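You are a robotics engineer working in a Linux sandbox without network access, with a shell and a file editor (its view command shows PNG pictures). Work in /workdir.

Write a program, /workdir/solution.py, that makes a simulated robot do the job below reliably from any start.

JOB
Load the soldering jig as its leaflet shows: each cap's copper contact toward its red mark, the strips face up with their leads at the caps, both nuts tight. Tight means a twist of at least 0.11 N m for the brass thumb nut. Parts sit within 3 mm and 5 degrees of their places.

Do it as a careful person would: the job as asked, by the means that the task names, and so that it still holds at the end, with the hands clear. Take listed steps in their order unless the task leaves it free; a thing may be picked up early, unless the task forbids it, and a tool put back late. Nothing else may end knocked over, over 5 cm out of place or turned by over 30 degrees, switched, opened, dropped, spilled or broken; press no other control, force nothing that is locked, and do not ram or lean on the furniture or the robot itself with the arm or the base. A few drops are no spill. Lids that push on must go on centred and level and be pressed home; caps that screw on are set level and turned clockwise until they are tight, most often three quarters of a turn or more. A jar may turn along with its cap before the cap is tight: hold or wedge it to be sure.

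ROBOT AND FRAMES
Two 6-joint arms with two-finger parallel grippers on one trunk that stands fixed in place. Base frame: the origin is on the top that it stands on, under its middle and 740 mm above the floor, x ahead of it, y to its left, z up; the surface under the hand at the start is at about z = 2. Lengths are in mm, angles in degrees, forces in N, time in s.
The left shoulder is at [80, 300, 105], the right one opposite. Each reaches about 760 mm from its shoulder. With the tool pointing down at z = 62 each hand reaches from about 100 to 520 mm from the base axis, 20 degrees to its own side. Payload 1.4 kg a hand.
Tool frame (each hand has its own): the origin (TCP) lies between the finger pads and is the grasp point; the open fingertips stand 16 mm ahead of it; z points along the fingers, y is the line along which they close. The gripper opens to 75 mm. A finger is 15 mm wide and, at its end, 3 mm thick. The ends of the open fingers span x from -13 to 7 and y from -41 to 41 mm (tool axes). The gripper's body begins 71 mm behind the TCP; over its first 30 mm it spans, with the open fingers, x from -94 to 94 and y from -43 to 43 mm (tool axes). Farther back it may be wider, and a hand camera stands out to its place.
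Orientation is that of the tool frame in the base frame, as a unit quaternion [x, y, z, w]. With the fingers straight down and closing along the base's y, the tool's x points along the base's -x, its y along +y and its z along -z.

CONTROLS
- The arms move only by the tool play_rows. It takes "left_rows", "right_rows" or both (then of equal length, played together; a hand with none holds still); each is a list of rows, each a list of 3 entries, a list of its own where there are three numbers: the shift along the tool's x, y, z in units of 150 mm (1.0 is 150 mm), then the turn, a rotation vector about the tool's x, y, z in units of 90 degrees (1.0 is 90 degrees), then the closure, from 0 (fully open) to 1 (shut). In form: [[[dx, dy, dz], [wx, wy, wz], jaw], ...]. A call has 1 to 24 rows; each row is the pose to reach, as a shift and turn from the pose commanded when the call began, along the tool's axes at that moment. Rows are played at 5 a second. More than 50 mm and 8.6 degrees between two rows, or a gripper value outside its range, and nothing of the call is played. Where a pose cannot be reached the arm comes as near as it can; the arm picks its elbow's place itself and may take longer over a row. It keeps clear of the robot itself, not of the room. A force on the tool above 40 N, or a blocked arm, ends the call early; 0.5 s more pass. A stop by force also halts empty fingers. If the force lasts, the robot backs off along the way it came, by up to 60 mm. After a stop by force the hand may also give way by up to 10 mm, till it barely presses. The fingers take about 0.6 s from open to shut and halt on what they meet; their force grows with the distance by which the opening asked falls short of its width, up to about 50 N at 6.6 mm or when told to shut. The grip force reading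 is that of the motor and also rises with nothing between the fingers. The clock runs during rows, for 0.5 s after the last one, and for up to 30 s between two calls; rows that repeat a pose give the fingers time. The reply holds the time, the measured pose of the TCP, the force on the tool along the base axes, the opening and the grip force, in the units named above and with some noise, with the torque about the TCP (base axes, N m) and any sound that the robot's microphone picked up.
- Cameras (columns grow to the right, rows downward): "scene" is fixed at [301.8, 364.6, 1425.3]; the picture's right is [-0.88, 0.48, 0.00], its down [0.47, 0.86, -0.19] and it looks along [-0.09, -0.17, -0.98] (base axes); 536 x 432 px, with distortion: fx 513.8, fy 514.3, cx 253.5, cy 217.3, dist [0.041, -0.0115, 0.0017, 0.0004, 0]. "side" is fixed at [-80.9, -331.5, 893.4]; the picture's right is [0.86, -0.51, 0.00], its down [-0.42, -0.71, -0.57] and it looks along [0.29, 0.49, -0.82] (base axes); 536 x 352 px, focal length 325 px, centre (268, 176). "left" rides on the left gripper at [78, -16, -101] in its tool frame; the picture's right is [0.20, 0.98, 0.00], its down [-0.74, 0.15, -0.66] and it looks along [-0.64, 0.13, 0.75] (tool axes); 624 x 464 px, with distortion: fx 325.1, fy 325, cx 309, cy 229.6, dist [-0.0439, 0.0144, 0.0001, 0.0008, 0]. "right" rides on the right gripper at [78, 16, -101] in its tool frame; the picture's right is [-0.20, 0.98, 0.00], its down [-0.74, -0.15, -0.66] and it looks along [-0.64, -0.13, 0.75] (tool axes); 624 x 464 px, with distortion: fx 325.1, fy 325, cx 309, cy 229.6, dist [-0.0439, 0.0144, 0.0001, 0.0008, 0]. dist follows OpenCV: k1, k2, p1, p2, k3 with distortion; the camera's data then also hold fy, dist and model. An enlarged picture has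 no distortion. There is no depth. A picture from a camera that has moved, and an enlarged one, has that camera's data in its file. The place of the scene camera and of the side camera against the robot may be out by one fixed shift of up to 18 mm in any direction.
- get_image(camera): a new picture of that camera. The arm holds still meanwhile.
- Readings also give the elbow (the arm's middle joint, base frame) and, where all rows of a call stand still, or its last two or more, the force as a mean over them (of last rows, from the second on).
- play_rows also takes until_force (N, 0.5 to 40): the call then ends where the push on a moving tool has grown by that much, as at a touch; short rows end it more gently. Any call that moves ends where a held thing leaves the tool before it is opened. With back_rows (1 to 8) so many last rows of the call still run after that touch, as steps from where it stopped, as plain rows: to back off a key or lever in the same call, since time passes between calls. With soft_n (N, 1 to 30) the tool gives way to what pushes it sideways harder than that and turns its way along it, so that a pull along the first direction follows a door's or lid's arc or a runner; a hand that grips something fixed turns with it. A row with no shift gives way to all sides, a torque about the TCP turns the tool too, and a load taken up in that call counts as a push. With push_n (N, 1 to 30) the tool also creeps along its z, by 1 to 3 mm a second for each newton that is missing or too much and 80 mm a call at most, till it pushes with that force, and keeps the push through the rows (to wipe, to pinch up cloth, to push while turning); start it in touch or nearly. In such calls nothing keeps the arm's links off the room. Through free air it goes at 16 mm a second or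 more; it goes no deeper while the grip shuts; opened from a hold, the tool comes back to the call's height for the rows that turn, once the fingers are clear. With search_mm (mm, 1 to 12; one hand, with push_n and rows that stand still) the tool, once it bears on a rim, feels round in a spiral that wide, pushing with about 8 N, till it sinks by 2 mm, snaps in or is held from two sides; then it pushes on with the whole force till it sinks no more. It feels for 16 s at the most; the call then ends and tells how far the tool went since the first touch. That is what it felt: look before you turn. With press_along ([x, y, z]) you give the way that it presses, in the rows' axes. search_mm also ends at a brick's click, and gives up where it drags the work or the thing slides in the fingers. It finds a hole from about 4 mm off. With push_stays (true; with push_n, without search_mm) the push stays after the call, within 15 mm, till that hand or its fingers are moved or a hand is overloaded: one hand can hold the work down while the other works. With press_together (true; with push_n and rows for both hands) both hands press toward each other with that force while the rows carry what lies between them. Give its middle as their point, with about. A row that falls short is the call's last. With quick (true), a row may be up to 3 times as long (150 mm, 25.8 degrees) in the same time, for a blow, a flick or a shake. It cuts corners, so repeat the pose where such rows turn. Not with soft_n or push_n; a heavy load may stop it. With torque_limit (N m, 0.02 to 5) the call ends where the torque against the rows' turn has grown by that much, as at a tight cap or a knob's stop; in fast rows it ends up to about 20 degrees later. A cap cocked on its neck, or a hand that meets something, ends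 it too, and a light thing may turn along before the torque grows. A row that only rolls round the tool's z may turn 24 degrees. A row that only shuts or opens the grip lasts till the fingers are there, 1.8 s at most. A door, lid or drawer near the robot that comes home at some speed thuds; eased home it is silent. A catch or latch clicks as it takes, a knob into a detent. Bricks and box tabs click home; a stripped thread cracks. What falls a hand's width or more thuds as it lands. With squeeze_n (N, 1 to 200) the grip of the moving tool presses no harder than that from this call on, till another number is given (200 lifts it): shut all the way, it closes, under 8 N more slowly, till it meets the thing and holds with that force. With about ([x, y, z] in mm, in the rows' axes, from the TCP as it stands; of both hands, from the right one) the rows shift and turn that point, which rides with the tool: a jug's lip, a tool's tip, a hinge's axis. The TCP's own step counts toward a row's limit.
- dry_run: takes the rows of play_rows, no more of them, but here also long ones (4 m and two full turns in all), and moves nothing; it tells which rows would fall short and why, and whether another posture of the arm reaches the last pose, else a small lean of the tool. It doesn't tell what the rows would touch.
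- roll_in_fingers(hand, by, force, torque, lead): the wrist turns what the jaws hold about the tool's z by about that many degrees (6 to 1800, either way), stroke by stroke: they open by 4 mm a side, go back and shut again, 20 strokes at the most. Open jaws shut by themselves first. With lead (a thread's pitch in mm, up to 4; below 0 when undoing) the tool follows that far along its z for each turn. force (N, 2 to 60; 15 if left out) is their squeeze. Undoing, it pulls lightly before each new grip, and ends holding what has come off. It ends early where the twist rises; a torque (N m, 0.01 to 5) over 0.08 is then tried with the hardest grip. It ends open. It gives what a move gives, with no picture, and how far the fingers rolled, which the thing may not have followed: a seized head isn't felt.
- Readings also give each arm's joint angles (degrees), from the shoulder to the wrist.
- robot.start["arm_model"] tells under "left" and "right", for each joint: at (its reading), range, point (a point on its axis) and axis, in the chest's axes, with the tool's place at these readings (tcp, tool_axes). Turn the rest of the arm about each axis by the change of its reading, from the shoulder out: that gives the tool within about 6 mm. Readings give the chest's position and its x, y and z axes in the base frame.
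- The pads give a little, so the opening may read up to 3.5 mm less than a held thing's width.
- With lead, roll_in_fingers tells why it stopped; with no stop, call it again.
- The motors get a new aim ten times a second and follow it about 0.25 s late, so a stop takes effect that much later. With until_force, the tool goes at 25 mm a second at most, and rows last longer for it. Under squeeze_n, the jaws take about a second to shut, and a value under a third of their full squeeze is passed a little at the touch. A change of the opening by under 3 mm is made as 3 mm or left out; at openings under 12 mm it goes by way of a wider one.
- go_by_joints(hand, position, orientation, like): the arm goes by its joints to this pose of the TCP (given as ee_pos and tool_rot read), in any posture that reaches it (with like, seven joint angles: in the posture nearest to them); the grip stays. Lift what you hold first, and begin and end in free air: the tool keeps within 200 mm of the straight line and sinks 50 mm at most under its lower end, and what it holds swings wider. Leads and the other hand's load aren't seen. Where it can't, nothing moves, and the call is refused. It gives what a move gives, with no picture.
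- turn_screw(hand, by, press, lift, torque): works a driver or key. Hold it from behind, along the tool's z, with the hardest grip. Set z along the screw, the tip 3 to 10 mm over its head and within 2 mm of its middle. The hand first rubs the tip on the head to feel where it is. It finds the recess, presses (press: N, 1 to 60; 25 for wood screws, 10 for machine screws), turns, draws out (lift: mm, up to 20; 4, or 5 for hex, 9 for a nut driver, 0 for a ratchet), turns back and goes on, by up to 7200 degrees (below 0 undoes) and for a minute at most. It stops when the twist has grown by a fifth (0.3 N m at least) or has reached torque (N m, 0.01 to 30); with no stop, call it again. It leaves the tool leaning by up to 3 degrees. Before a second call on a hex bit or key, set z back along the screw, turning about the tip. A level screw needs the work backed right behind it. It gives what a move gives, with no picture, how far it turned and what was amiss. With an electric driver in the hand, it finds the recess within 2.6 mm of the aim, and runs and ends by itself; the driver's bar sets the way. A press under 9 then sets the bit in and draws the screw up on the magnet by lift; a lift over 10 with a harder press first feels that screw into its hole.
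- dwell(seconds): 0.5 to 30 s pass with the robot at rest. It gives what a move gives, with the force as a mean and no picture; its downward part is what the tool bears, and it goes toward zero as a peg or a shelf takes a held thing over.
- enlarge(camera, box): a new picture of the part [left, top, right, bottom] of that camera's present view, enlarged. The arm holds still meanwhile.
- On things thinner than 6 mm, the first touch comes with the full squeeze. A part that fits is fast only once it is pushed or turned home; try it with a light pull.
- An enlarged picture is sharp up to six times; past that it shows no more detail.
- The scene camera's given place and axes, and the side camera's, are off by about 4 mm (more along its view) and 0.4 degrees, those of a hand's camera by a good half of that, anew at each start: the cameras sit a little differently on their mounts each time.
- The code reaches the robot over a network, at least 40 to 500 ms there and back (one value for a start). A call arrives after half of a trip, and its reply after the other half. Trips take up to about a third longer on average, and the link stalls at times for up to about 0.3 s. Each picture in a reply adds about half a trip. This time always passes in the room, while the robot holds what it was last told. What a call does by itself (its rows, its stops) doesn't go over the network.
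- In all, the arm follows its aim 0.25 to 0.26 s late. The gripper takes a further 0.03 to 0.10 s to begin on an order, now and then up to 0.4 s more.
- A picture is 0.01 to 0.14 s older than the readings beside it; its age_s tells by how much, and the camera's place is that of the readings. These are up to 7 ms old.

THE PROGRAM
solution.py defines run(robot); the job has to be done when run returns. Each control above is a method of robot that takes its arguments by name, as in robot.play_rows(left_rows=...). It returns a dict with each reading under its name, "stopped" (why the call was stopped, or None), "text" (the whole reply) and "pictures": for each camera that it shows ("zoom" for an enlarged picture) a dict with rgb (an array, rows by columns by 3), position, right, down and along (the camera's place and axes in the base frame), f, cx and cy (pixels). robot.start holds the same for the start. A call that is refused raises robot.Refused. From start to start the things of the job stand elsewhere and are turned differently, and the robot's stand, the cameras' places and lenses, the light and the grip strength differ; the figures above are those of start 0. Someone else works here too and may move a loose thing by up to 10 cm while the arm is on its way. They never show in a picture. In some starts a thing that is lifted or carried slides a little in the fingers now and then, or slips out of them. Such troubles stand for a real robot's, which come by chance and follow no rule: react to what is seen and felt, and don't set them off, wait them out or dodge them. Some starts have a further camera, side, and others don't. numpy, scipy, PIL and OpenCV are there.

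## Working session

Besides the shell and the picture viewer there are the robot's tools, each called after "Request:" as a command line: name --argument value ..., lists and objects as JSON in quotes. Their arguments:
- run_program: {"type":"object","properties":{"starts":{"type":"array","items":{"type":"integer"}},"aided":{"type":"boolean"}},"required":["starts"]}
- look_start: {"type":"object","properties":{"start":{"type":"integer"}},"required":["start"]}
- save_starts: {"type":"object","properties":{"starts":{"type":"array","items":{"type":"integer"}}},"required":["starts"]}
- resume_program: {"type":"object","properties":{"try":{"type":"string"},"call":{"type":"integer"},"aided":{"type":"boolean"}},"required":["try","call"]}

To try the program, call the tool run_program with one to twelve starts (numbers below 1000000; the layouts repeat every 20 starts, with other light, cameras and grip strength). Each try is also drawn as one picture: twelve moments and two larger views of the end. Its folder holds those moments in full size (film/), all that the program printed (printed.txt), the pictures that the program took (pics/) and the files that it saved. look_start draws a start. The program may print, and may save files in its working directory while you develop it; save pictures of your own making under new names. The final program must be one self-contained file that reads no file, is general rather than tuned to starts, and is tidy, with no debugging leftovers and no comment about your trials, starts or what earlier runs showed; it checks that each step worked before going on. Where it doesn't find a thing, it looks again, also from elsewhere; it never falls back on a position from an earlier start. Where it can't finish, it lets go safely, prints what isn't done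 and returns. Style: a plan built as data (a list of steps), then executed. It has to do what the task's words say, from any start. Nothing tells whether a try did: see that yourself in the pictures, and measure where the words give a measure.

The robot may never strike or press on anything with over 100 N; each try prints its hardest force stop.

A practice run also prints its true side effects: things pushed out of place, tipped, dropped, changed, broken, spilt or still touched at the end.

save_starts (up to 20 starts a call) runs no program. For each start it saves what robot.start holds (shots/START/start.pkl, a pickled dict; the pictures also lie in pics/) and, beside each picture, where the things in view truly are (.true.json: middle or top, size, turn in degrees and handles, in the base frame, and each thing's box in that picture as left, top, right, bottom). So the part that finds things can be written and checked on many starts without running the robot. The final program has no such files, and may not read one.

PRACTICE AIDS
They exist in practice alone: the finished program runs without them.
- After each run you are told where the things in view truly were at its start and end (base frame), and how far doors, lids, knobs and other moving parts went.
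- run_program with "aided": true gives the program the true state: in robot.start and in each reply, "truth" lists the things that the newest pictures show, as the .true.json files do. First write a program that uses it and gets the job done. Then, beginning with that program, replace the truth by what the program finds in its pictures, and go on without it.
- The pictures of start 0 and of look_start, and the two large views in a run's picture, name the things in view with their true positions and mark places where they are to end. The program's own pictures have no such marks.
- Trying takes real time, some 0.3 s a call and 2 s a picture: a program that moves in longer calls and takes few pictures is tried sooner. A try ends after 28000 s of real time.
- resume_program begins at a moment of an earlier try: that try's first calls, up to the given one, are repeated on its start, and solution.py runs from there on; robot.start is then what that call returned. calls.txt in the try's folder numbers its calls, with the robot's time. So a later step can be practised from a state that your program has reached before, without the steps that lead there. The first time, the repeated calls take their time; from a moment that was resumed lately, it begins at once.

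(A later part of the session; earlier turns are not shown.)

```bash
cd /workdir && cat > /tmp/m.py <<'E'
import pickle,json,cv2,numpy as np
ims=[]
for s in range(20):
    d=pickle.load(open(f'shots/{s}/start.pkl','rb'))
    p=d['pictures']
    print('==',s,list(p), np.round(p['scene']['position']),np.round(p['scene']['along'],2),p['scene']['f'],p['scene']['rgb'].shape,p['left']['rgb'].shape,p['left']['f'],d['left_ee_pos'],d['right_ee_pos'])
    seen={}
    for c in p:
        for t in json.load(open(f'shots/{s}/pics/000_{c}.true.json'))['things']:
            seen[(t['name'],tuple(t['centre']))]=t
    for k in sorted(seen):
        t=seen[k];print('   ',t['name'],t['centre'],t['size'],t['yaw'],t['tilt'])
    im=p['scene']['rgb']; ims.append(cv2.resize(im,(536,432)))
for k in range(0,20,6):
    g=ims[k:k+6]
    while len(g)<6: g.append(np.zeros_like(ims[0]))
    cv2.imwrite(f'/tmp/scenes{k//6}.png',np.vstack([np.hstack(g[:3]),np.hstack(g[3:])])[:,:,::-1])
E
python3 /tmp/m.py
```

```text
== 0 ['scene', 'right', 'left', 'side'] [ 302.  365. 1425.] [-0.09 -0.17 -0.98] 513.8 (432, 536, 3) (464, 624, 3) 325.1 [399.3, 296.8, 116.1] [399.2, -296.4, 130.5]
    blue switch cap [200.0, 445.0, 8.0] [42.0, 42.0, 13.0] -156.0 0
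    blue switch cap [201.0, 519.0, 8.0] [42.0, 42.0, 13.0] 29.0 0
    blue switch cap [279.0, 451.0, 8.0] [42.0, 42.0, 13.0] 150.0 0
    blue switch cap [296.0, 547.0, 8.0] [42.0, 42.0, 13.0] 127.0 0
    blue switch cap [503.0, 451.0, 8.0] [42.0, 42.0, 13.0] 47.0 0
    brass thumb nut [367.0, -42.0, 9.0] [26.0, 26.0, 13.0] -167.0 0
    brass thumb nut [430.0, -183.0, 9.0] [26.0, 26.0, 13.0] 161.0 0
    jig leaflet [546.0, 74.0, 135.0] [420.0, 193.0, 265.0] -86.0 0
    keeper plate [350.0, 346.0, 13.0] [296.0, 58.0, 21.0] -3.0 0
    pressure bar [158.0, -35.0, 9.0] [294.0, 14.0, 14.0] -88.0 0
    scrap tray [265.0, -420.0, 16.0] [120.0, 100.0, 28.0] -87.0 0
    short led strip [259.0, -238.0, 27.0] [177.0, 22.0, 6.0] 180.0 0
    short led strip [259.0, -207.0, 27.0] [177.0, 22.0, 6.0] 180.0 0
    short led strip [259.0, -176.0, 27.0] [177.0, 22.0, 6.0] 180.0 0
    short led strip [259.0, -145.0, 27.0] [177.0, 22.0, 6.0] 180.0 0
    short led strip [259.0, -114.0, 27.0] [177.0, 22.0, 6.0] 180.0 0
== 1 ['scene', 'right', 'left', 'side'] [ 448.  363. 1383.] [-0.17 -0.26 -0.95] 524.4 (432, 536, 3) (464, 624, 3) 325.1 [399.9, 296.7, 123.2] [399.7, -296.7, 130.8]
    blue switch cap [248.0, 337.0, 8.0] [42.0, 42.0, 13.0] -152.0 0
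    blue switch cap [262.0, 408.0, 8.0] [42.0, 42.0, 13.0] 165.0 0
    blue switch cap [325.0, 324.0, 8.0] [42.0, 42.0, 13.0] 164.0 0
    blue switch cap [394.0, 413.0, 8.0] [42.0, 42.0, 13.0] 33.0 0
    blue switch cap [429.0, 287.0, 8.0] [42.0, 42.0, 13.0] -92.0 0
    brass thumb nut [451.0, -259.0, 9.0] [26.0, 26.0, 13.0] -111.0 0
    brass thumb nut [535.0, -280.0, 9.0] [26.0, 26.0, 13.0] -147.0 0
    carton of jig spares [580.0, 580.0, 50.0] [200.0, 260.0, 100.0] -87.0 0
    keeper plate [365.0, 205.0, 13.0] [296.0, 58.0, 21.0] 0.0 0
    pressure bar [374.0, -186.0, 9.0] [294.0, 14.0, 14.0] 0.0 0
    scrap tray [315.0, -570.0, 16.0] [120.0, 100.0, 28.0] -87.0 0
    short led strip [309.0, -388.0, 27.0] [177.0, 22.0, 6.0] 180.0 0
    short led strip [309.0, -357.0, 27.0] [177.0, 22.0, 6.0] 180.0 0
    short led strip [309.0, -326.0, 27.0] [177.0, 22.0, 6.0] 180.0 0
    short led strip [309.0, -295.0, 27.0] [177.0, 22.0, 6.0] 180.0 0
    short led strip [309.0, -264.0, 27.0] [177.0, 22.0, 6.0] 180.0 0
== 2 ['scene', 'right', 'left', 'side'] [-124.  275. 1421.] [ 0.26 -0.06 -0.96] 603.3 (432, 536, 3) (464, 624, 3) 325.1 [399.7, 297.1, 130.3] [399.3, -296.6, 130.5]
    blue switch cap [193.0, 611.0, 8.0] [42.0, 42.0, 13.0] -39.0 5
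    blue switch cap [198.0, 478.0, 8.0] [42.0, 42.0, 13.0] -90.0 0
    blue switch cap [271.0, 588.0, 8.0] [42.0, 42.0, 13.0] 13.0 0
    blue switch cap [393.0, 508.0, 8.0] [42.0, 42.0, 13.0] -172.0 0
    blue switch cap [561.0, 498.0, 8.0] [42.0, 42.0, 13.0] -151.0 0
    brass thumb nut [470.0, -136.0, 9.0] [26.0, 26.0, 13.0] 91.0 0
    brass thumb nut [553.0, -162.0, 9.0] [26.0, 26.0, 13.0] -32.0 0
    keeper plate [384.0, 418.0, 13.0] [296.0, 58.0, 21.0] 0.0 0
    pressure bar [291.0, -233.0, 9.0] [294.0, 14.0, 14.0] -1.0 0
    reflector [325.0, -530.0, 144.0] [44.0, 44.0, 28.0] -90.0 0
    scrap tray [315.0, -370.0, 16.0] [120.0, 100.0, 28.0] -87.0 0
    short led strip [309.0, -188.0, 27.0] [177.0, 22.0, 6.0] 180.0 0
    short led strip [309.0, -157.0, 27.0] [177.0, 22.0, 6.0] 180.0 0
    short led strip [309.0, -126.0, 27.0] [177.0, 22.0, 6.0] 180.0 0
    short led strip [309.0, -95.0, 27.0] [177.0, 22.0, 6.0] 180.0 0
    short led strip [309.0, -64.0, 27.0] [177.0, 22.0, 6.0] 180.0 0
== 3 ['scene', 'right', 'left', 'side'] [  16. -141. 1082.] [ 0.24  0.28 -0.93] 397.2 (432, 536, 3) (464, 624, 3) 325.1 [216.1, 508.3, 129.6] [399.2, -296.7, 131.1]
    blue switch cap [240.0, 440.0, 8.0] [42.0, 42.0, 13.0] -150.0 0
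    blue switch cap [278.0, 514.0, 8.0] [42.0, 42.0, 13.0] 16.0 0
    blue switch cap [322.0, 444.0, 8.0] [42.0, 42.0, 13.0] 162.0 0
    blue switch cap [422.0, 484.0, 8.0] [42.0, 42.0, 13.0] 124.0 0
    blue switch cap [503.0, 479.0, 8.0] [42.0, 42.0, 13.0] -12.0 0
    brass thumb nut [434.0, -156.0, 9.0] [26.0, 26.0, 13.0] 177.0 0
    brass thumb nut [545.0, -273.0, 9.0] [26.0, 26.0, 13.0] -76.0 0
    keeper plate [367.0, 345.0, 13.0] [296.0, 58.0, 21.0] -7.0 0
    pressure bar [363.0, -52.0, 9.0] [294.0, 14.0, 14.0] 0.0 0
    reflector [325.0, -580.0, 144.0] [44.0, 44.0, 28.0] -90.0 0
    scrap tray [315.0, -420.0, 16.0] [120.0, 100.0, 28.0] -87.0 0
    short led strip [309.0, -238.0, 27.0] [177.0, 22.0, 6.0] 180.0 0
    short led strip [309.0, -207.0, 27.0] [177.0, 22.0, 6.0] 180.0 0
    short led strip [309.0, -176.0, 27.0] [177.0, 22.0, 6.0] 180.0 0
    short led strip [309.0, -145.0, 27.0] [177.0, 22.0, 6.0] 180.0 0
    short led strip [309.0, -114.0, 27.0] [177.0, 22.0, 6.0] 180.0 0
== 4 ['scene', 'right', 'left', 'side'] [ 315.  321. 1064.] [-0.19 -0.18 -0.97] 443.2 (432, 536, 3) (464, 624, 3) 325.1 [399.3, 296.5, 114.4] [399.5, -296.8, 130.6]
    blue switch cap [145.0, 517.0, 8.0] [42.0, 42.0, 13.0] 65.0 0
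    blue switch cap [198.0, 437.0, 8.0] [42.0, 42.0, 13.0] -154.0 0
    blue switch cap [247.0, 519.0, 8.0] [42.0, 42.0, 13.0] -129.0 0
    blue switch cap [274.0, 424.0, 8.0] [42.0, 42.0, 13.0] 169.0 0
    blue switch cap [369.0, 440.0, 8.0] [42.0, 42.0, 13.0] 121.0 0
    brass thumb nut [382.0, -164.0, 9.0] [26.0, 26.0, 13.0] 109.0 0
    brass thumb nut [446.0, -117.0, 9.0] [26.0, 26.0, 13.0] -19.0 0
    jig leaflet [584.0, 140.0, 135.0] [420.0, 193.0, 265.0] -90.0 0
    keeper plate [315.0, 355.0, 13.0] [296.0, 58.0, 21.0] 0.0 0
    pressure bar [311.0, -39.0, 9.0] [294.0, 14.0, 14.0] -1.0 0
    scrap tray [265.0, -420.0, 16.0] [120.0, 100.0, 28.0] -87.0 0
    short led strip [259.0, -238.0, 27.0] [177.0, 22.0, 6.0] 180.0 0
    short led strip [259.0, -207.0, 27.0] [177.0, 22.0, 6.0] 180.0 0
    short led strip [259.0, -176.0, 27.0] [177.0, 22.0, 6.0] 180.0 0
    short led strip [259.0, -145.0, 27.0] [177.0, 22.0, 6.0] 180.0 0
    short led strip [259.0, -114.0, 27.0] [177.0, 22.0, 6.0] 180.0 0
== 5 ['scene', 'right', 'left', 'side'] [ 596.  -68. 1093.] [-0.29  0.05 -0.95] 453.9 (432, 536, 3) (464, 624, 3) 325.1 [399.8, 296.6, 116.7] [400.1, -296.7, 130.6]
    blue switch cap [192.0, 379.0, 8.0] [42.0, 42.0, 13.0] -113.0 6
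    blue switch cap [236.0, 286.0, 8.0] [42.0, 42.0, 13.0] 116.0 0
    blue switch cap [277.0, 392.0, 8.0] [42.0, 42.0, 13.0] 67.0 0
    blue switch cap [363.0, 301.0, 8.0] [42.0, 42.0, 13.0] 178.0 0
    blue switch cap [449.0, 329.0, 8.0] [42.0, 42.0, 13.0] -77.0 0
    brass thumb nut [498.0, -279.0, 9.0] [26.0, 26.0, 13.0] 81.0 0
    brass thumb nut [599.0, -342.0, 9.0] [26.0, 26.0, 13.0] 120.0 0
    carton of jig spares [580.0, 580.0, 50.0] [200.0, 260.0, 100.0] -87.0 0
    keeper plate [365.0, 205.0, 13.0] [296.0, 58.0, 21.0] 0.0 0
    pressure bar [346.0, -202.0, 9.0] [294.0, 14.0, 14.0] 8.0 0
    scrap tray [315.0, -570.0, 16.0] [120.0, 100.0, 28.0] -87.0 0
    short led strip [310.0, -388.0, 27.0] [177.0, 22.0, 6.0] 180.0 0
    short led strip [310.0, -357.0, 27.0] [177.0, 22.0, 6.0] 180.0 0
    short led strip [310.0, -326.0, 27.0] [177.0, 22.0, 6.0] 180.0 0
    short led strip [310.0, -295.0, 27.0] [177.0, 22.0, 6.0] 180.0 0
    short led strip [310.0, -264.0, 27.0] [177.0, 22.0, 6.0] 180.0 0
== 6 ['scene', 'right', 'left', 'side'] [  14.  369. 1108.] [ 0.21 -0.1  -0.97] 405.5 (432, 536, 3) (464, 624, 3) 325.1 [399.8, 295.9, 130.1] [399.4, -296.4, 130.7]
    blue switch cap [195.0, 521.0, 8.0] [42.0, 42.0, 13.0] -130.0 0
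    blue switch cap [270.0, 558.0, 8.0] [42.0, 42.0, 13.0] 145.0 0
    blue switch cap [357.0, 487.0, 8.0] [42.0, 42.0, 13.0] 169.0 0
    blue switch cap [443.0, 489.0, 8.0] [42.0, 42.0, 13.0] -13.0 0
    blue switch cap [452.0, 609.0, 8.0] [42.0, 42.0, 13.0] -10.0 0
    brass thumb nut [437.0, -34.0, 9.0] [26.0, 26.0, 13.0] -17.0 0
    brass thumb nut [451.0, -180.0, 9.0] [26.0, 26.0, 13.0] -50.0 0
    jig leaflet [634.0, 204.0, 135.0] [420.0, 193.0, 265.0] -89.0 0
    keeper plate [365.0, 405.0, 13.0] [296.0, 58.0, 21.0] 0.0 0
    pressure bar [232.0, 7.0, 9.0] [294.0, 14.0, 14.0] -4.0 0
    scrap tray [315.0, -370.0, 16.0] [120.0, 100.0, 28.0] -87.0 0
    short led strip [309.0, -188.0, 27.0] [177.0, 22.0, 6.0] 180.0 0
    short led strip [309.0, -157.0, 27.0] [177.0, 22.0, 6.0] 180.0 0
    short led strip [309.0, -126.0, 27.0] [177.0, 22.0, 6.0] 180.0 0
    short led strip [309.0, -95.0, 27.0] [177.0, 22.0, 6.0] 180.0 0
    short led strip [309.0, -64.0, 27.0] [177.0, 22.0, 6.0] 180.0 0
== 7 ['scene', 'right', 'left', 'side'] [ 406.  -13. 1137.] [-0.13  0.02 -0.99] 461.2 (432, 536, 3) (464, 624, 3) 325.1 [400.0, 296.3, 131.3] [399.6, -296.3, 130.3]
    blue switch cap [202.0, 372.0, 8.0] [42.0, 42.0, 13.0] -77.0 0
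    blue switch cap [251.0, 300.0, 8.0] [42.0, 42.0, 13.0] -176.0 0
    blue switch cap [317.0, 316.0, 8.0] [42.0, 42.0, 13.0] 180.0 0
    blue switch cap [324.0, 400.0, 8.0] [42.0, 42.0, 13.0] -89.0 0
    blue switch cap [396.0, 316.0, 8.0] [42.0, 42.0, 13.0] -40.0 0
    brass thumb nut [560.0, -246.0, 9.0] [26.0, 26.0, 13.0] 58.0 0
    brass thumb nut [576.0, -361.0, 9.0] [26.0, 26.0, 13.0] -82.0 0
    carton of jig spares [580.0, 580.0, 50.0] [200.0, 260.0, 100.0] -87.0 0
    keeper plate [359.0, 202.0, 13.0] [296.0, 58.0, 21.0] 1.0 0
    pressure bar [361.0, -186.0, 9.0] [294.0, 14.0, 14.0] -2.0 0
    scrap tray [315.0, -570.0, 16.0] [120.0, 100.0, 28.0] -87.0 0
    short led strip [309.0, -388.0, 27.0] [177.0, 22.0, 6.0] 180.0 0
    short led strip [309.0, -357.0, 27.0] [177.0, 22.0, 6.0] 180.0 0
    short led strip [309.0, -326.0, 27.0] [177.0, 22.0, 6.0] 180.0 0
    short led strip [309.0, -295.0, 27.0] [177.0, 22.0, 6.0] 180.0 0
    short led strip [309.0, -264.0, 27.0] [177.0, 22.0, 6.0] 180.0 0
== 8 ['scene', 'right', 'left', 'side'] [ 106.  372. 1461.] [ 0.09 -0.17 -0.98] 560.8 (432, 536, 3) (464, 624, 3) 325.1 [399.5, 296.2, 130.3] [399.4, -296.7, 130.6]
    blue switch cap [190.0, 440.0, 8.0] [42.0, 42.0, 13.0] -150.0 0
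    blue switch cap [236.0, 514.0, 8.0] [42.0, 42.0, 13.0] 150.0 0
    blue switch cap [270.0, 438.0, 8.0] [42.0, 42.0, 13.0] 170.0 0
    blue switch cap [371.0, 442.0, 8.0] [42.0, 42.0, 13.0] -75.0 0
    blue switch cap [526.0, 436.0, 8.0] [42.0, 42.0, 13.0] -106.0 0
    brass thumb nut [409.0, -123.0, 9.0] [26.0, 26.0, 13.0] -120.0 0
    brass thumb nut [591.0, -219.0, 9.0] [26.0, 26.0, 13.0] 164.0 0
    jig leaflet [579.0, 128.0, 135.0] [420.0, 193.0, 265.0] -89.0 0
    keeper plate [310.0, 353.0, 13.0] [296.0, 58.0, 21.0] -3.0 0
    pressure bar [315.0, -58.0, 9.0] [294.0, 14.0, 14.0] 0.0 0
    scrap tray [265.0, -420.0, 16.0] [120.0, 100.0, 28.0] -87.0 0
    short led strip [259.0, -238.0, 27.0] [177.0, 22.0, 6.0] 180.0 0
    short led strip [259.0, -207.0, 27.0] [177.0, 22.0, 6.0] 180.0 0
    short led strip [259.0, -176.0, 27.0] [177.0, 22.0, 6.0] 180.0 0
    short led strip [259.0, -145.0, 27.0] [177.0, 22.0, 6.0] 180.0 0
    short led strip [259.0, -114.0, 27.0] [177.0, 22.0, 6.0] 180.0 0
== 9 ['scene', 'right', 'left', 'side'] [  29.   -2. 1077.] [ 0.25  0.16 -0.96] 405.3 (432, 536, 3) (464, 624, 3) 325.1 [215.1, 509.7, 130.4] [399.3, -297.0, 130.8]
    blue switch cap [252.0, 458.0, 8.0] [42.0, 42.0, 13.0] -154.0 0
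    blue switch cap [306.0, 535.0, 8.0] [42.0, 42.0, 13.0] -119.0 0
    blue switch cap [349.0, 467.0, 8.0] [42.0, 42.0, 13.0] 172.0 0
    blue switch cap [453.0, 439.0, 8.0] [42.0, 42.0, 13.0] -71.0 0
    blue switch cap [480.0, 519.0, 8.0] [42.0, 42.0, 13.0] 94.0 0
    brass thumb nut [436.0, -201.0, 9.0] [26.0, 26.0, 13.0] -8.0 0
    brass thumb nut [497.0, -239.0, 9.0] [26.0, 26.0, 13.0] 16.0 0
    flashlight [325.0, -580.0, 71.0] [56.0, 56.0, 118.0] -90.0 0
    keeper plate [366.0, 356.0, 13.0] [296.0, 58.0, 21.0] 4.0 0
    pressure bar [371.0, -40.0, 9.0] [294.0, 14.0, 14.0] 6.0 0
    scrap tray [315.0, -420.0, 16.0] [120.0, 100.0, 28.0] -87.0 0
    short led strip [309.0, -238.0, 27.0] [177.0, 22.0, 6.0] 180.0 0
    short led strip [309.0, -207.0, 27.0] [177.0, 22.0, 6.0] 180.0 0
    short led strip [309.0, -176.0, 27.0] [177.0, 22.0, 6.0] 180.0 0
    short led strip [309.0, -145.0, 27.0] [177.0, 22.0, 6.0] 180.0 0
    short led strip [309.0, -114.0, 27.0] [177.0, 22.0, 6.0] 180.0 0
== 10 ['scene', 'right', 'left', 'side'] [-168.  268. 1351.] [ 0.3  -0.14 -0.94] 603.3 (432, 536, 3) (464, 624, 3) 325.1 [399.2, 296.2, 121.0] [400.1, -296.5, 130.5]
    blue switch cap [238.0, 503.0, 8.0] [42.0, 42.0, 13.0] 99.0 0
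    blue switch cap [240.0, 390.0, 8.0] [42.0, 42.0, 13.0] -150.0 0
    blue switch cap [305.0, 385.0, 8.0] [42.0, 42.0, 13.0] 179.0 0
    blue switch cap [324.0, 451.0, 8.0] [42.0, 42.0, 13.0] -124.0 0
    blue switch cap [512.0, 395.0, 8.0] [42.0, 42.0, 13.0] -62.0 0
    brass thumb nut [456.0, -178.0, 9.0] [26.0, 26.0, 13.0] -73.0 0
    brass thumb nut [522.0, -197.0, 9.0] [26.0, 26.0, 13.0] -69.0 0
    jig leaflet [634.0, 90.0, 135.0] [420.0, 193.0, 265.0] -90.0 0
    keeper plate [371.0, 300.0, 13.0] [296.0, 58.0, 21.0] 1.0 0
    pressure bar [470.0, 59.0, 9.0] [294.0, 14.0, 14.0] 88.0 0
    scrap tray [315.0, -470.0, 16.0] [120.0, 100.0, 28.0] -87.0 0
    short led strip [309.0, -288.0, 27.0] [177.0, 22.0, 6.0] 180.0 0
    short led strip [309.0, -257.0, 27.0] [177.0, 22.0, 6.0] 180.0 0
    short led strip [309.0, -226.0, 27.0] [177.0, 22.0, 6.0] 180.0 0
    short led strip [309.0, -195.0, 27.0] [177.0, 22.0, 6.0] 180.0 0
    short led strip [309.0, -164.0, 27.0] [177.0, 22.0, 6.0] 180.0 0
== 11 ['scene', 'right', 'left', 'side'] [ 405.    7. 1088.] [-0.12 -0.01 -0.99] 446.1 (432, 536, 3) (464, 624, 3) 325.1 [399.7, 296.8, 130.2] [400.0, -297.1, 130.7]
    blue switch cap [256.0, 280.0, 8.0] [42.0, 42.0, 13.0] 42.0 0
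    blue switch cap [257.0, 356.0, 8.0] [42.0, 42.0, 13.0] 108.0 0
    blue switch cap [327.0, 386.0, 8.0] [42.0, 42.0, 13.0] 67.0 0
    blue switch cap [333.0, 295.0, 8.0] [42.0, 42.0, 13.0] 29.0 0
    blue switch cap [563.0, 265.0, 8.0] [42.0, 42.0, 13.0] -157.0 0
    brass thumb nut [447.0, -288.0, 9.0] [26.0, 26.0, 13.0] 63.0 0
    brass thumb nut [498.0, -352.0, 9.0] [26.0, 26.0, 13.0] 111.0 0
    jig leaflet [633.0, -72.0, 135.0] [420.0, 193.0, 265.0] -90.0 0
    keeper plate [362.0, 194.0, 13.0] [296.0, 58.0, 21.0] -4.0 0
    pressure bar [363.0, -199.0, 9.0] [294.0, 14.0, 14.0] 0.0 0
    scrap tray [315.0, -570.0, 16.0] [120.0, 100.0, 28.0] -87.0 0
    short led strip [309.0, -388.0, 27.0] [177.0, 22.0, 6.0] 180.0 0
    short led strip [309.0, -357.0, 27.0] [177.0, 22.0, 6.0] 180.0 0
    short led strip [309.0, -326.0, 27.0] [177.0, 22.0, 6.0] 180.0 0
    short led strip [309.0, -295.0, 27.0] [177.0, 22.0, 6.0] 180.0 0
    short led strip [309.0, -264.0, 27.0] [177.0, 22.0, 6.0] 180.0 0
== 12 ['scene', 'right', 'left', 'side'] [ 524.  169. 1417.] [-0.19 -0.07 -0.98] 603.3 (432, 536, 3) (464, 624, 3) 325.1 [399.2, 296.4, 114.4] [399.5, -296.5, 130.6]
    blue switch cap [235.0, 391.0, 8.0] [42.0, 42.0, 13.0] -125.0 0
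    blue switch cap [239.0, 508.0, 8.0] [42.0, 42.0, 13.0] 102.0 0
    blue switch cap [309.0, 429.0, 8.0] [42.0, 42.0, 13.0] 175.0 0
    blue switch cap [418.0, 413.0, 8.0] [42.0, 42.0, 13.0] -127.0 0
    blue switch cap [499.0, 416.0, 8.0] [42.0, 42.0, 13.0] -66.0 0
    brass thumb nut [473.0, -185.0, 9.0] [26.0, 26.0, 13.0] 175.0 0
    brass thumb nut [562.0, -183.0, 9.0] [26.0, 26.0, 13.0] -6.0 0
    jig leaflet [638.0, 112.0, 135.0] [420.0, 193.0, 265.0] -90.0 0
    keeper plate [357.0, 295.0, 13.0] [296.0, 58.0, 21.0] 1.0 0
    pressure bar [360.0, -99.0, 9.0] [294.0, 14.0, 14.0] 173.0 0
    scrap tray [315.0, -470.0, 16.0] [120.0, 100.0, 28.0] -87.0 0
    short led strip [309.0, -288.0, 27.0] [177.0, 22.0, 6.0] 180.0 0
    short led strip [309.0, -257.0, 27.0] [177.0, 22.0, 6.0] 180.0 0
    short led strip [309.0, -226.0, 27.0] [177.0, 22.0, 6.0] 180.0 0
    short led strip [309.0, -195.0, 27.0] [177.0, 22.0, 6.0] 180.0 0
    short led strip [309.0, -164.0, 27.0] [177.0, 22.0, 6.0] 180.0 0
== 13 ['scene', 'right', 'left', 'side'] [ 260.  307. 1460.] [-0.08 -0.12 -0.99] 537.3 (432, 536, 3) (464, 624, 3) 325.1 [399.4, 296.3, 130.4] [400.0, -296.9, 130.7]
    blue switch cap [145.0, 449.0, 8.0] [42.0, 42.0, 13.0] -107.0 0
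    blue switch cap [161.0, 570.0, 8.0] [42.0, 42.0, 13.0] -152.0 5
    blue switch cap [279.0, 461.0, 8.0] [42.0, 42.0, 13.0] -128.0 0
    blue switch cap [392.0, 436.0, 8.0] [42.0, 42.0, 13.0] 138.0 0
    blue switch cap [467.0, 425.0, 8.0] [42.0, 42.0, 13.0] 68.0 0
    brass thumb nut [346.0, -35.0, 9.0] [26.0, 26.0, 13.0] 72.0 0
    brass thumb nut [409.0, -105.0, 9.0] [26.0, 26.0, 13.0] 36.0 0
    jig leaflet [584.0, 129.0, 135.0] [420.0, 193.0, 265.0] -91.0 0
    keeper plate [317.0, 341.0, 13.0] [296.0, 58.0, 21.0] -3.0 0
    pressure bar [430.0, 101.0, 9.0] [294.0, 14.0, 14.0] 96.0 0
    scrap tray [265.0, -420.0, 16.0] [120.0, 100.0, 28.0] -87.0 0
    short led strip [259.0, -238.0, 27.0] [177.0, 22.0, 6.0] 180.0 0
    short led strip [259.0, -207.0, 27.0] [177.0, 22.0, 6.0] 180.0 0
    short led strip [259.0, -176.0, 27.0] [177.0, 22.0, 6.0] 180.0 0
    short led strip [259.0, -145.0, 27.0] [177.0, 22.0, 6.0] 180.0 0
    short led strip [259.0, -114.0, 27.0] [177.0, 22.0, 6.0] 180.0 0
== 14 ['scene', 'right', 'left', 'side'] [ 192.  396. 1416.] [ 0.07 -0.22 -0.97] 577.0 (432, 536, 3) (464, 624, 3) 325.1 [399.4, 296.4, 130.4] [399.6, -297.1, 130.6]
    blue switch cap [226.0, 352.0, 8.0] [42.0, 42.0, 13.0] 16.0 0
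    blue switch cap [299.0, 351.0, 8.0] [42.0, 42.0, 13.0] 147.0 0
    blue switch cap [303.0, 442.0, 8.0] [42.0, 42.0, 13.0] 13.0 0
    blue switch cap [398.0, 327.0, 8.0] [42.0, 42.0, 13.0] 65.0 0
    blue switch cap [557.0, 353.0, 8.0] [42.0, 42.0, 13.0] 54.0 0
    brass thumb nut [464.0, -207.0, 9.0] [26.0, 26.0, 13.0] -74.0 0
    brass thumb nut [577.0, -212.0, 9.0] [26.0, 26.0, 13.0] 138.0 0
    jig leaflet [630.0, 56.0, 135.0] [420.0, 193.0, 265.0] -89.0 0
    keeper plate [361.0, 240.0, 13.0] [296.0, 58.0, 21.0] 4.0 0
    pressure bar [313.0, -390.0, 9.0] [294.0, 14.0, 14.0] 17.0 0
    scrap tray [315.0, -520.0, 16.0] [120.0, 100.0, 28.0] -87.0 0
    short led strip [309.0, -338.0, 27.0] [177.0, 22.0, 6.0] 180.0 0
    short led strip [309.0, -307.0, 27.0] [177.0, 22.0, 6.0] 180.0 0
    short led strip [309.0, -276.0, 27.0] [177.0, 22.0, 6.0] 180.0 0
    short led strip [309.0, -245.0, 27.0] [177.0, 22.0, 6.0] 180.0 0
    short led strip [309.0, -214.0, 27.0] [177.0, 22.0, 6.0] 180.0 0
== 15 ['scene', 'right', 'left', 'side'] [ 476.  378. 1407.] [-0.18 -0.17 -0.97] 560.2 (432, 536, 3) (464, 624, 3) 325.1 [399.5, 296.5, 133.7] [399.1, -297.2, 130.9]
    blue switch cap [229.0, 531.0, 8.0] [42.0, 42.0, 13.0] -80.0 0
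    blue switch cap [245.0, 446.0, 8.0] [42.0, 42.0, 13.0] -152.0 0
    blue switch cap [330.0, 468.0, 8.0] [42.0, 42.0, 13.0] -174.0 0
    blue switch cap [397.0, 427.0, 8.0] [42.0, 42.0, 13.0] -147.0 0
    blue switch cap [474.0, 478.0, 8.0] [42.0, 42.0, 13.0] -9.0 0
    brass thumb nut [453.0, -210.0, 9.0] [26.0, 26.0, 13.0] 157.0 0
    brass thumb nut [572.0, -117.0, 9.0] [26.0, 26.0, 13.0] 11.0 0
    jig leaflet [631.0, 151.0, 135.0] [420.0, 193.0, 265.0] -91.0 0
    keeper plate [365.0, 355.0, 13.0] [296.0, 58.0, 21.0] 0.0 0
    pressure bar [366.0, -44.0, 9.0] [294.0, 14.0, 14.0] 1.0 0
    scrap tray [315.0, -420.0, 16.0] [120.0, 100.0, 28.0] -87.0 0
    short led strip [309.0, -238.0, 27.0] [177.0, 22.0, 6.0] 180.0 0
    short led strip [309.0, -207.0, 27.0] [177.0, 22.0, 6.0] 180.0 0
    short led strip [309.0, -176.0, 27.0] [177.0, 22.0, 6.0] 180.0 0
    short led strip [309.0, -145.0, 27.0] [177.0, 22.0, 6.0] 180.0 0
    short led strip [309.0, -114.0, 27.0] [177.0, 22.0, 6.0] 180.0 0
== 16 ['scene', 'right', 'left', 'side'] [ -89.  385. 1376.] [ 0.25 -0.2  -0.95] 603.3 (432, 536, 3) (464, 624, 3) 325.1 [399.5, 296.7, 112.9] [399.5, -296.9, 130.1]
    blue switch cap [230.0, 513.0, 8.0] [42.0, 42.0, 13.0] 7.0 0
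    blue switch cap [249.0, 392.0, 8.0] [42.0, 42.0, 13.0] -147.0 0
    blue switch cap [323.0, 400.0, 8.0] [42.0, 42.0, 13.0] 168.0 0
    blue switch cap [422.0, 477.0, 8.0] [42.0, 42.0, 13.0] -145.0 0
    blue switch cap [466.0, 388.0, 8.0] [42.0, 42.0, 13.0] 128.0 0
    brass thumb nut [502.0, -200.0, 9.0] [26.0, 26.0, 13.0] -45.0 0
    brass thumb nut [569.0, -212.0, 9.0] [26.0, 26.0, 13.0] 41.0 0
    jig leaflet [631.0, 84.0, 135.0] [420.0, 193.0, 265.0] -92.0 0
    keeper plate [365.0, 305.0, 13.0] [296.0, 58.0, 21.0] 0.0 0
    pressure bar [363.0, -117.0, 9.0] [294.0, 14.0, 14.0] -5.0 0
    scrap tray [315.0, -470.0, 16.0] [120.0, 100.0, 28.0] -87.0 0
    short led strip [309.0, -288.0, 27.0] [177.0, 22.0, 6.0] 180.0 0
    short led strip [309.0, -257.0, 27.0] [177.0, 22.0, 6.0] 180.0 0
    short led strip [309.0, -226.0, 27.0] [177.0, 22.0, 6.0] 180.0 0
    short led strip [309.0, -195.0, 27.0] [177.0, 22.0, 6.0] 180.0 0
    short led strip [309.0, -164.0, 27.0] [177.0, 22.0, 6.0] 180.0 0
== 17 ['scene', 'right', 'left', 'side'] [ 428.  558. 1327.] [-0.16 -0.34 -0.93] 525.7 (432, 536, 3) (464, 624, 3) 325.1 [399.6, 296.8, 121.1] [399.8, -296.9, 130.6]
    blue switch cap [244.0, 461.0, 8.0] [42.0, 42.0, 13.0] 140.0 0
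    blue switch cap [251.0, 391.0, 8.0] [42.0, 42.0, 13.0] -156.0 0
    blue switch cap [321.0, 412.0, 8.0] [42.0, 42.0, 13.0] 174.0 0
    blue switch cap [401.0, 382.0, 8.0] [42.0, 42.0, 13.0] 123.0 0
    blue switch cap [480.0, 436.0, 8.0] [42.0, 42.0, 13.0] 75.0 0
    brass thumb nut [378.0, -124.0, 9.0] [26.0, 26.0, 13.0] 99.0 0
    brass thumb nut [481.0, -234.0, 9.0] [26.0, 26.0, 13.0] -79.0 0
    jig leaflet [626.0, 98.0, 135.0] [420.0, 193.0, 265.0] -89.0 0
    keeper plate [286.0, 283.0, 13.0] [296.0, 58.0, 21.0] 3.0 0
    pressure bar [502.0, -45.0, 9.0] [294.0, 14.0, 14.0] -89.0 0
    scrap tray [315.0, -470.0, 16.0] [120.0, 100.0, 28.0] -87.0 0
    short led strip [309.0, -288.0, 27.0] [177.0, 22.0, 6.0] 180.0 0
    short led strip [309.0, -257.0, 27.0] [177.0, 22.0, 6.0] 180.0 0
    short led strip [309.0, -226.0, 27.0] [177.0, 22.0, 6.0] 180.0 0
    short led strip [309.0, -195.0, 27.0] [177.0, 22.0, 6.0] 180.0 0
    short led strip [309.0, -164.0, 27.0] [177.0, 22.0, 6.0] 180.0 0
== 18 ['scene', 'right', 'left', 'side'] [ 440.   15. 1120.] [-0.19  0.01 -0.98] 441.5 (432, 536, 3) (464, 624, 3) 325.1 [400.0, 296.7, 133.1] [399.5, -296.7, 130.6]
    blue switch cap [248.0, 293.0, 8.0] [42.0, 42.0, 13.0] -148.0 0
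    blue switch cap [273.0, 361.0, 8.0] [42.0, 42.0, 13.0] -2.0 0
    blue switch cap [341.0, 332.0, 8.0] [42.0, 42.0, 13.0] 79.0 0
    blue switch cap [434.0, 413.0, 8.0] [42.0, 42.0, 13.0] -25.0 0
    blue switch cap [516.0, 290.0, 8.0] [42.0, 42.0, 13.0] 150.0 0
    brass thumb nut [482.0, -251.0, 9.0] [26.0, 26.0, 13.0] -85.0 0
    brass thumb nut [484.0, -382.0, 9.0] [26.0, 26.0, 13.0] 70.0 0
    carton of jig spares [580.0, 580.0, 50.0] [200.0, 260.0, 100.0] -87.0 0
    keeper plate [365.0, 205.0, 13.0] [296.0, 58.0, 21.0] 0.0 0
    pressure bar [364.0, -204.0, 9.0] [294.0, 14.0, 14.0] -3.0 0
    scrap tray [315.0, -570.0, 16.0] [120.0, 100.0, 28.0] -87.0 0
    short led strip [309.0, -388.0, 27.0] [177.0, 22.0, 6.0] 180.0 0
    short led strip [309.0, -357.0, 27.0] [177.0, 22.0, 6.0] 180.0 0
    short led strip [309.0, -326.0, 27.0] [177.0, 22.0, 6.0] 180.0 0
    short led strip [309.0, -295.0, 27.0] [177.0, 22.0, 6.0] 180.0 0
    short led strip [309.0, -264.0, 27.0] [177.0, 22.0, 6.0] 180.0 0
== 19 ['scene', 'right', 'left', 'side'] [  22.  -91. 1050.] [ 0.18  0.15 -0.97] 445.0 (432, 536, 3) (464, 624, 3) 325.1 [399.8, 296.4, 130.2] [399.5, -296.7, 130.7]
    blue switch cap [240.0, 340.0, 8.0] [42.0, 42.0, 13.0] -150.0 0
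    blue switch cap [320.0, 365.0, 8.0] [42.0, 42.0, 13.0] -170.0 0
    blue switch cap [400.0, 358.0, 8.0] [42.0, 42.0, 13.0] -78.0 0
    blue switch cap [495.0, 346.0, 8.0] [42.0, 42.0, 13.0] -9.0 0
    brass thumb nut [438.0, -250.0, 9.0] [26.0, 26.0, 13.0] 121.0 0
    brass thumb nut [505.0, -252.0, 9.0] [26.0, 26.0, 13.0] -139.0 0
    carton of jig spares [580.0, 630.0, 50.0] [200.0, 260.0, 100.0] -87.0 0
    jig leaflet [634.0, 40.0, 135.0] [420.0, 193.0, 265.0] -90.0 0
    keeper plate [311.0, 248.0, 13.0] [296.0, 58.0, 21.0] 180.0 0
    pressure bar [365.0, -158.0, 9.0] [294.0, 14.0, 14.0] 0.0 0
    scrap tray [315.0, -520.0, 16.0] [120.0, 100.0, 28.0] -87.0 0
    short led strip [310.0, -338.0, 27.0] [177.0, 22.0, 6.0] 180.0 0
    short led strip [310.0, -307.0, 27.0] [177.0, 22.0, 6.0] 180.0 0
    short led strip [310.0, -276.0, 27.0] [177.0, 22.0, 6.0] 180.0 0
    short led strip [310.0, -245.0, 27.0] [177.0, 22.0, 6.0] 180.0 0
    short led strip [310.0, -214.0, 27.0] [177.0, 22.0, 6.0] 180.0 0
```

View /tmp/scenes0.png

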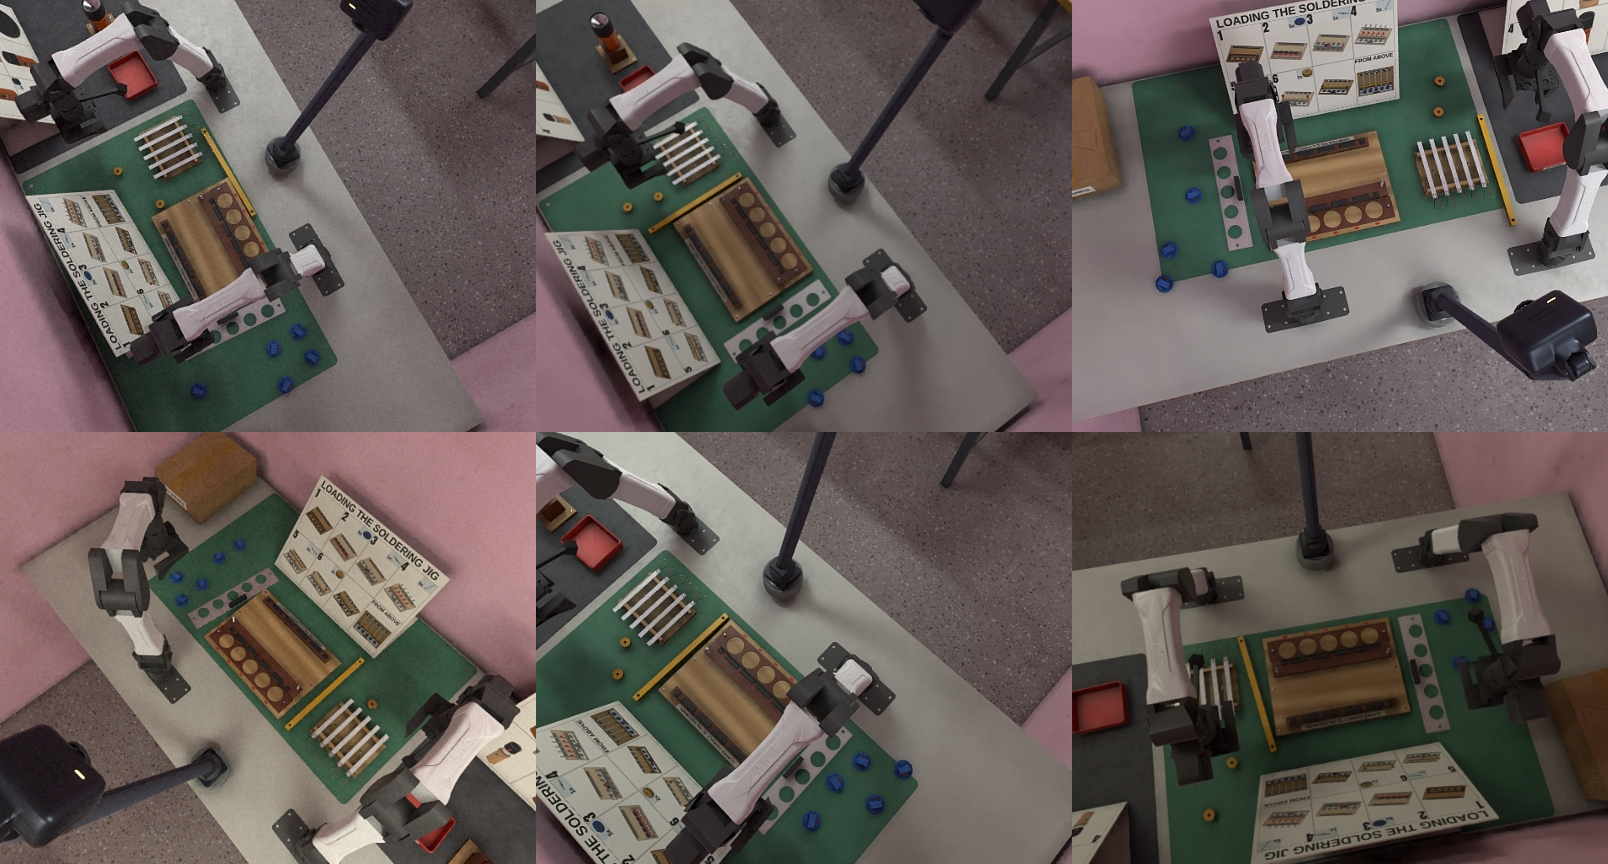

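View /tmp/scenes1.png

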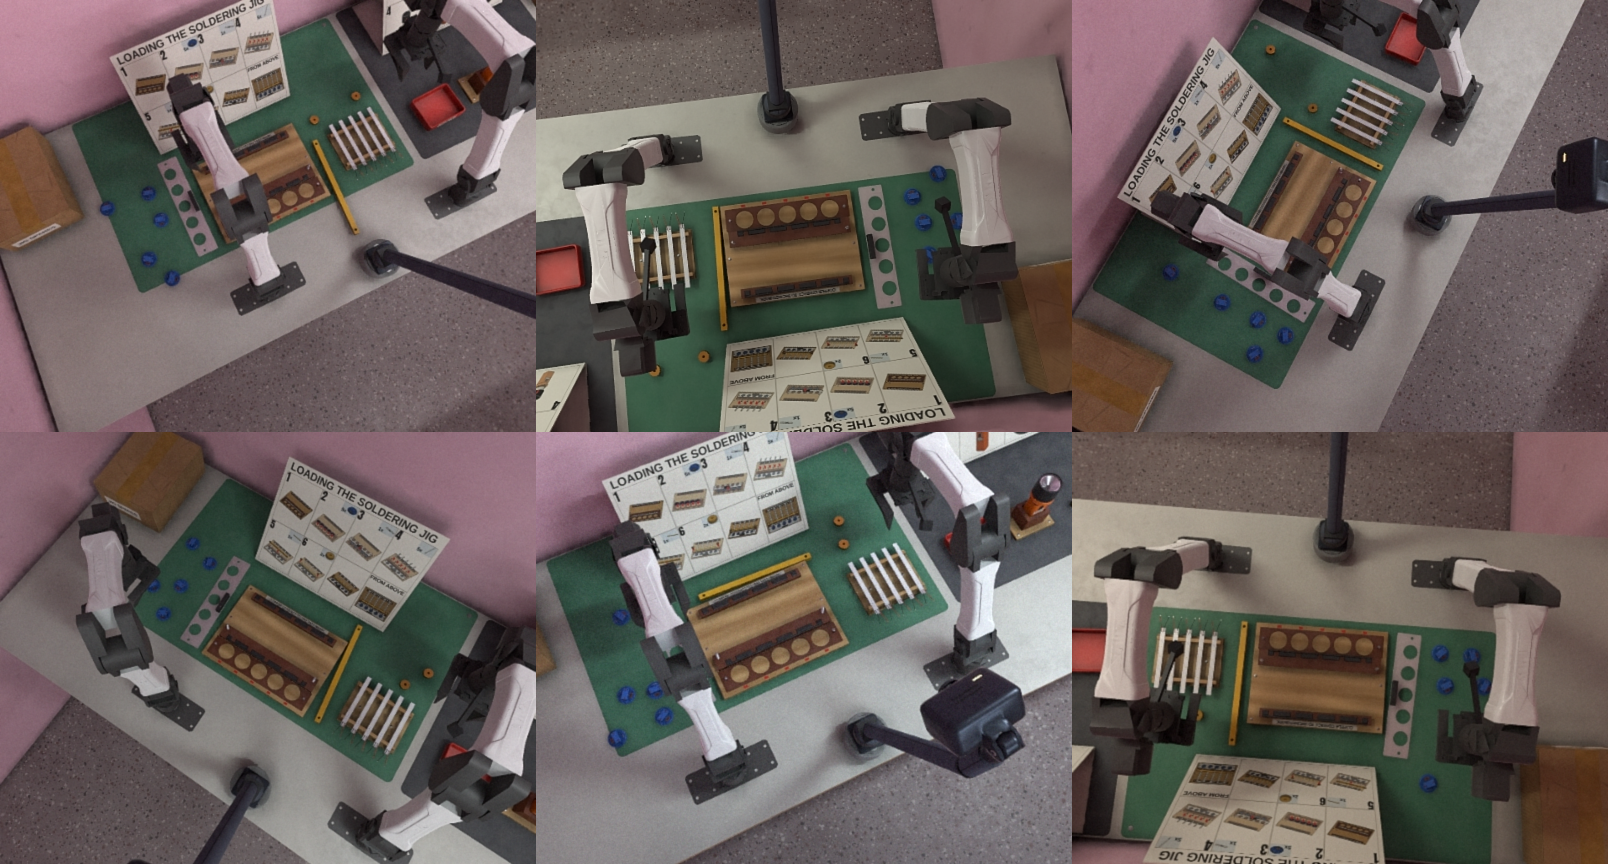

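```bash
cd /workdir && cat > solution.py <<'E'
import numpy as np, cv2
def proj(p,X):
    d=np.array(X,float)-p['position']; z=d@p['along']
    return p['cx']+p['f']*(d@p['right'])/z, p['cy']+p['f']*(d@p['down'])/z
def run(robot):
    print([a for a in dir(robot) if not a.startswith('_')])
    for cam in ('side','scene'):
        p=robot.start['pictures'][cam]
        pts=[(634,-60,135),(600,60,80),(600,-60,80),(600,-180,80),(670,60,200),(670,-60,200),(670,-180,200)] if cam=='side' else [(310,0,10),(260,-70,10),(260,70,10),(390,-70,10),(390,70,10),(310,-320,25),(365,205,10),(256,300,8),(360,-190,8)]
        for i,X in enumerate(pts):
            u,v=proj(p,X); w=70 if i==0 else 32
            r=robot.enlarge(camera=cam,box=[int(u-w),int(v-w),int(u+w),int(v+w)])
            if i==0: print(r['text'],{k:(getattr(x,'shape',x)) for k,x in r['pictures']['zoom'].items()})
E
```

```text
(no output)
```

Request:
run_program --starts '[11]' --aided true

```text
start 11: the program ran to its end; ended at 8 s after 16 calls; force stops 0; side effects: none; picture: runs/002_start11/film.png
truly, at the start (base frame, mm): blue switch cap middle [256.0, 280.0, 8.0], turned 42.0 degrees; short led strip middle [309.0, -264.0, 27.0], turned 180.0 degrees; blue switch cap middle [257.0, 356.0, 8.0], turned 108.0 degrees; short led strip middle [309.0, -295.0, 27.0], turned 180.0 degrees; blue switch cap middle [333.0, 295.0, 8.0], turned 29.0 degrees; short led strip middle [309.0, -326.0, 27.0], turned 180.0 degrees; blue switch cap middle [327.0, 386.0, 8.0], turned 67.0 degrees; short led strip middle [309.0, -357.0, 27.0], turned 180.0 degrees; blue switch cap middle [563.0, 265.0, 8.0], turned -157.0 degrees; short led strip middle [309.0, -388.0, 27.0], turned 180.0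 degrees; keeper plate middle [362.0, 194.0, 13.0], turned -4.0 degrees; pressure bar middle [363.0, -199.0, 9.0], turned 0.0 degrees; brass thumb nut middle [447.0, -288.0, 9.0], turned 63.0 degrees; brass thumb nut middle [498.0, -352.0, 9.0], turned 111.0 degrees; scrap tray middle [315.0, -570.0, 16.0], turned -87.0 degrees; jig leaflet middle [633.0, -72.0, 135.0], turned -90.0 degrees
truly, at the end (base frame, mm): blue switch cap middle [256.0, 280.0, 8.0], turned 42.0 degrees; short led strip middle [309.0, -264.0, 27.0], turned 180.0 degrees; blue switch cap middle [257.0, 356.0, 8.0], turned 108.0 degrees; short led strip middle [309.0, -295.0, 27.0], turned 180.0 degrees; blue switch cap middle [333.0, 295.0, 8.0], turned 29.0 degrees; short led strip middle [309.0, -326.0, 27.0], turned 180.0 degrees; blue switch cap middle [327.0, 386.0, 8.0], turned 67.0 degrees; short led strip middle [309.0, -357.0, 27.0], turned 180.0 degrees; blue switch cap middle [563.0, 265.0, 8.0], turned -157.0 degrees; short led strip middle [309.0, -388.0, 27.0], turned 180.0 degrees; keeper plate middle [362.0, 194.0, 13.0], turned -4.0 degrees; pressure bar middle [363.0, -199.0, 9.0], turned 0.0 degrees; brass thumb nut middle [447.0, -288.0, 9.0], turned 63.0 degrees; brass thumb nut middle [498.0, -352.0, 9.0], turned 111.0 degrees; scrap tray middle [315.0, -570.0, 16.0], turned -87.0 degrees; jig leaflet middle [633.0, -72.0, 135.0], turned -90.0 degrees
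['Refused', 'start']
2.51 times; it has an f, cx and cy of its own {'position': (3,), 'right': (3,), 'down': (3,), 'along': (3,), 'f': 993.4, 'cx': 496.8, 'cy': 377.1, 'age_s': 0.083, 'rgb': (352, 536, 3)}
3.10 times; it has an f, cx and cy of its own {'position': (3,), 'right': (3,), 'down': (3,), 'along': (3,), 'f': 1385.0, 'cx': 269.4, 'cy': 174.7, 'age_s': 0.1, 'rgb': (434, 536, 3)}
```

```bash
cd /workdir && ls -R runs/002_start11; cat runs/002_start11/calls.txt; python3 -c "
import cv2,glob,numpy as np
f=sorted(glob.glob('runs/002_start11/pics/*zoom*.png'));print(f)
im=[cv2.resize(cv2.imread(x),(536,400)) for x in f]
cv2.imwrite('/tmp/a.png',np.vstack([np.hstack(im[1:4]),np.hstack(im[4:7])]))
cv2.imwrite('/tmp/b.png',np.vstack([np.hstack(im[7:10]),np.hstack(im[10:13]),np.hstack(im[13:16])]))
"
```

```text
runs/002_start11:
calls.txt
film
film.png
pics
printed.txt
solution.py

runs/002_start11/film:
00_0s.png
01_0s.png
02_0s.png
03_5s.png
04_5s.png
05_5s.png
06_5s.png
07_5s.png
08_5s.png
09_8s.png
10_8s.png
11_8s.png

runs/002_start11/pics:
000_left.json
000_left.png
000_right.json
000_right.png
000_scene.json
000_scene.png
000_side.json
000_side.png
001_zoom.json
001_zoom.png
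002_zoom.json
002_zoom.png
003_zoom.json
003_zoom.png
004_zoom.json
004_zoom.png
005_zoom.json
005_zoom.png
006_zoom.json
006_zoom.png
007_zoom.json
007_zoom.png
008_zoom.json
008_zoom.png
009_zoom.json
009_zoom.png
010_zoom.json
010_zoom.png
011_zoom.json
011_zoom.png
012_zoom.json
012_zoom.png
014_zoom.json
014_zoom.png
015_zoom.json
015_zoom.png
016_zoom.json
016_zoom.png
017_zoom.json
017_zoom.png
1 0.2 s enlarge
2 0.7 s enlarge
3 1.1 s enlarge
4 1.6 s enlarge
5 2.1 s enlarge
6 2.6 s enlarge
7 3.0 s enlarge
8 3.5 s enlarge
9 4.0 s enlarge
10 4.4 s enlarge
11 4.9 s enlarge
12 5.4 s enlarge
13 6.0 s enlarge
14 6.4 s enlarge
15 6.9 s enlarge
16 7.4 s enlarge
['runs/002_start11/pics/001_zoom.png', 'runs/002_start11/pics/002_zoom.png', 'runs/002_start11/pics/003_zoom.png', 'runs/002_start11/pics/004_zoom.png', 'runs/002_start11/pics/005_zoom.png', 'runs/002_start11/pics/006_zoom.png', 'runs/002_start11/pics/007_zoom.png', 'runs/002_start11/pics/008_zoom.png', 'runs/002_start11/pics/009_zoom.png', 'runs/002_start11/pics/010_zoom.png', 'runs/002_start11/pics/011_zoom.png', 'runs/002_start11/pics/012_zoom.png', 'runs/002_start11/pics/014_zoom.png', 'runs/002_start11/pics/015_zoom.png', 'runs/002_start11/pics/016_zoom.png', 'runs/002_start11/pics/017_zoom.png']
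```

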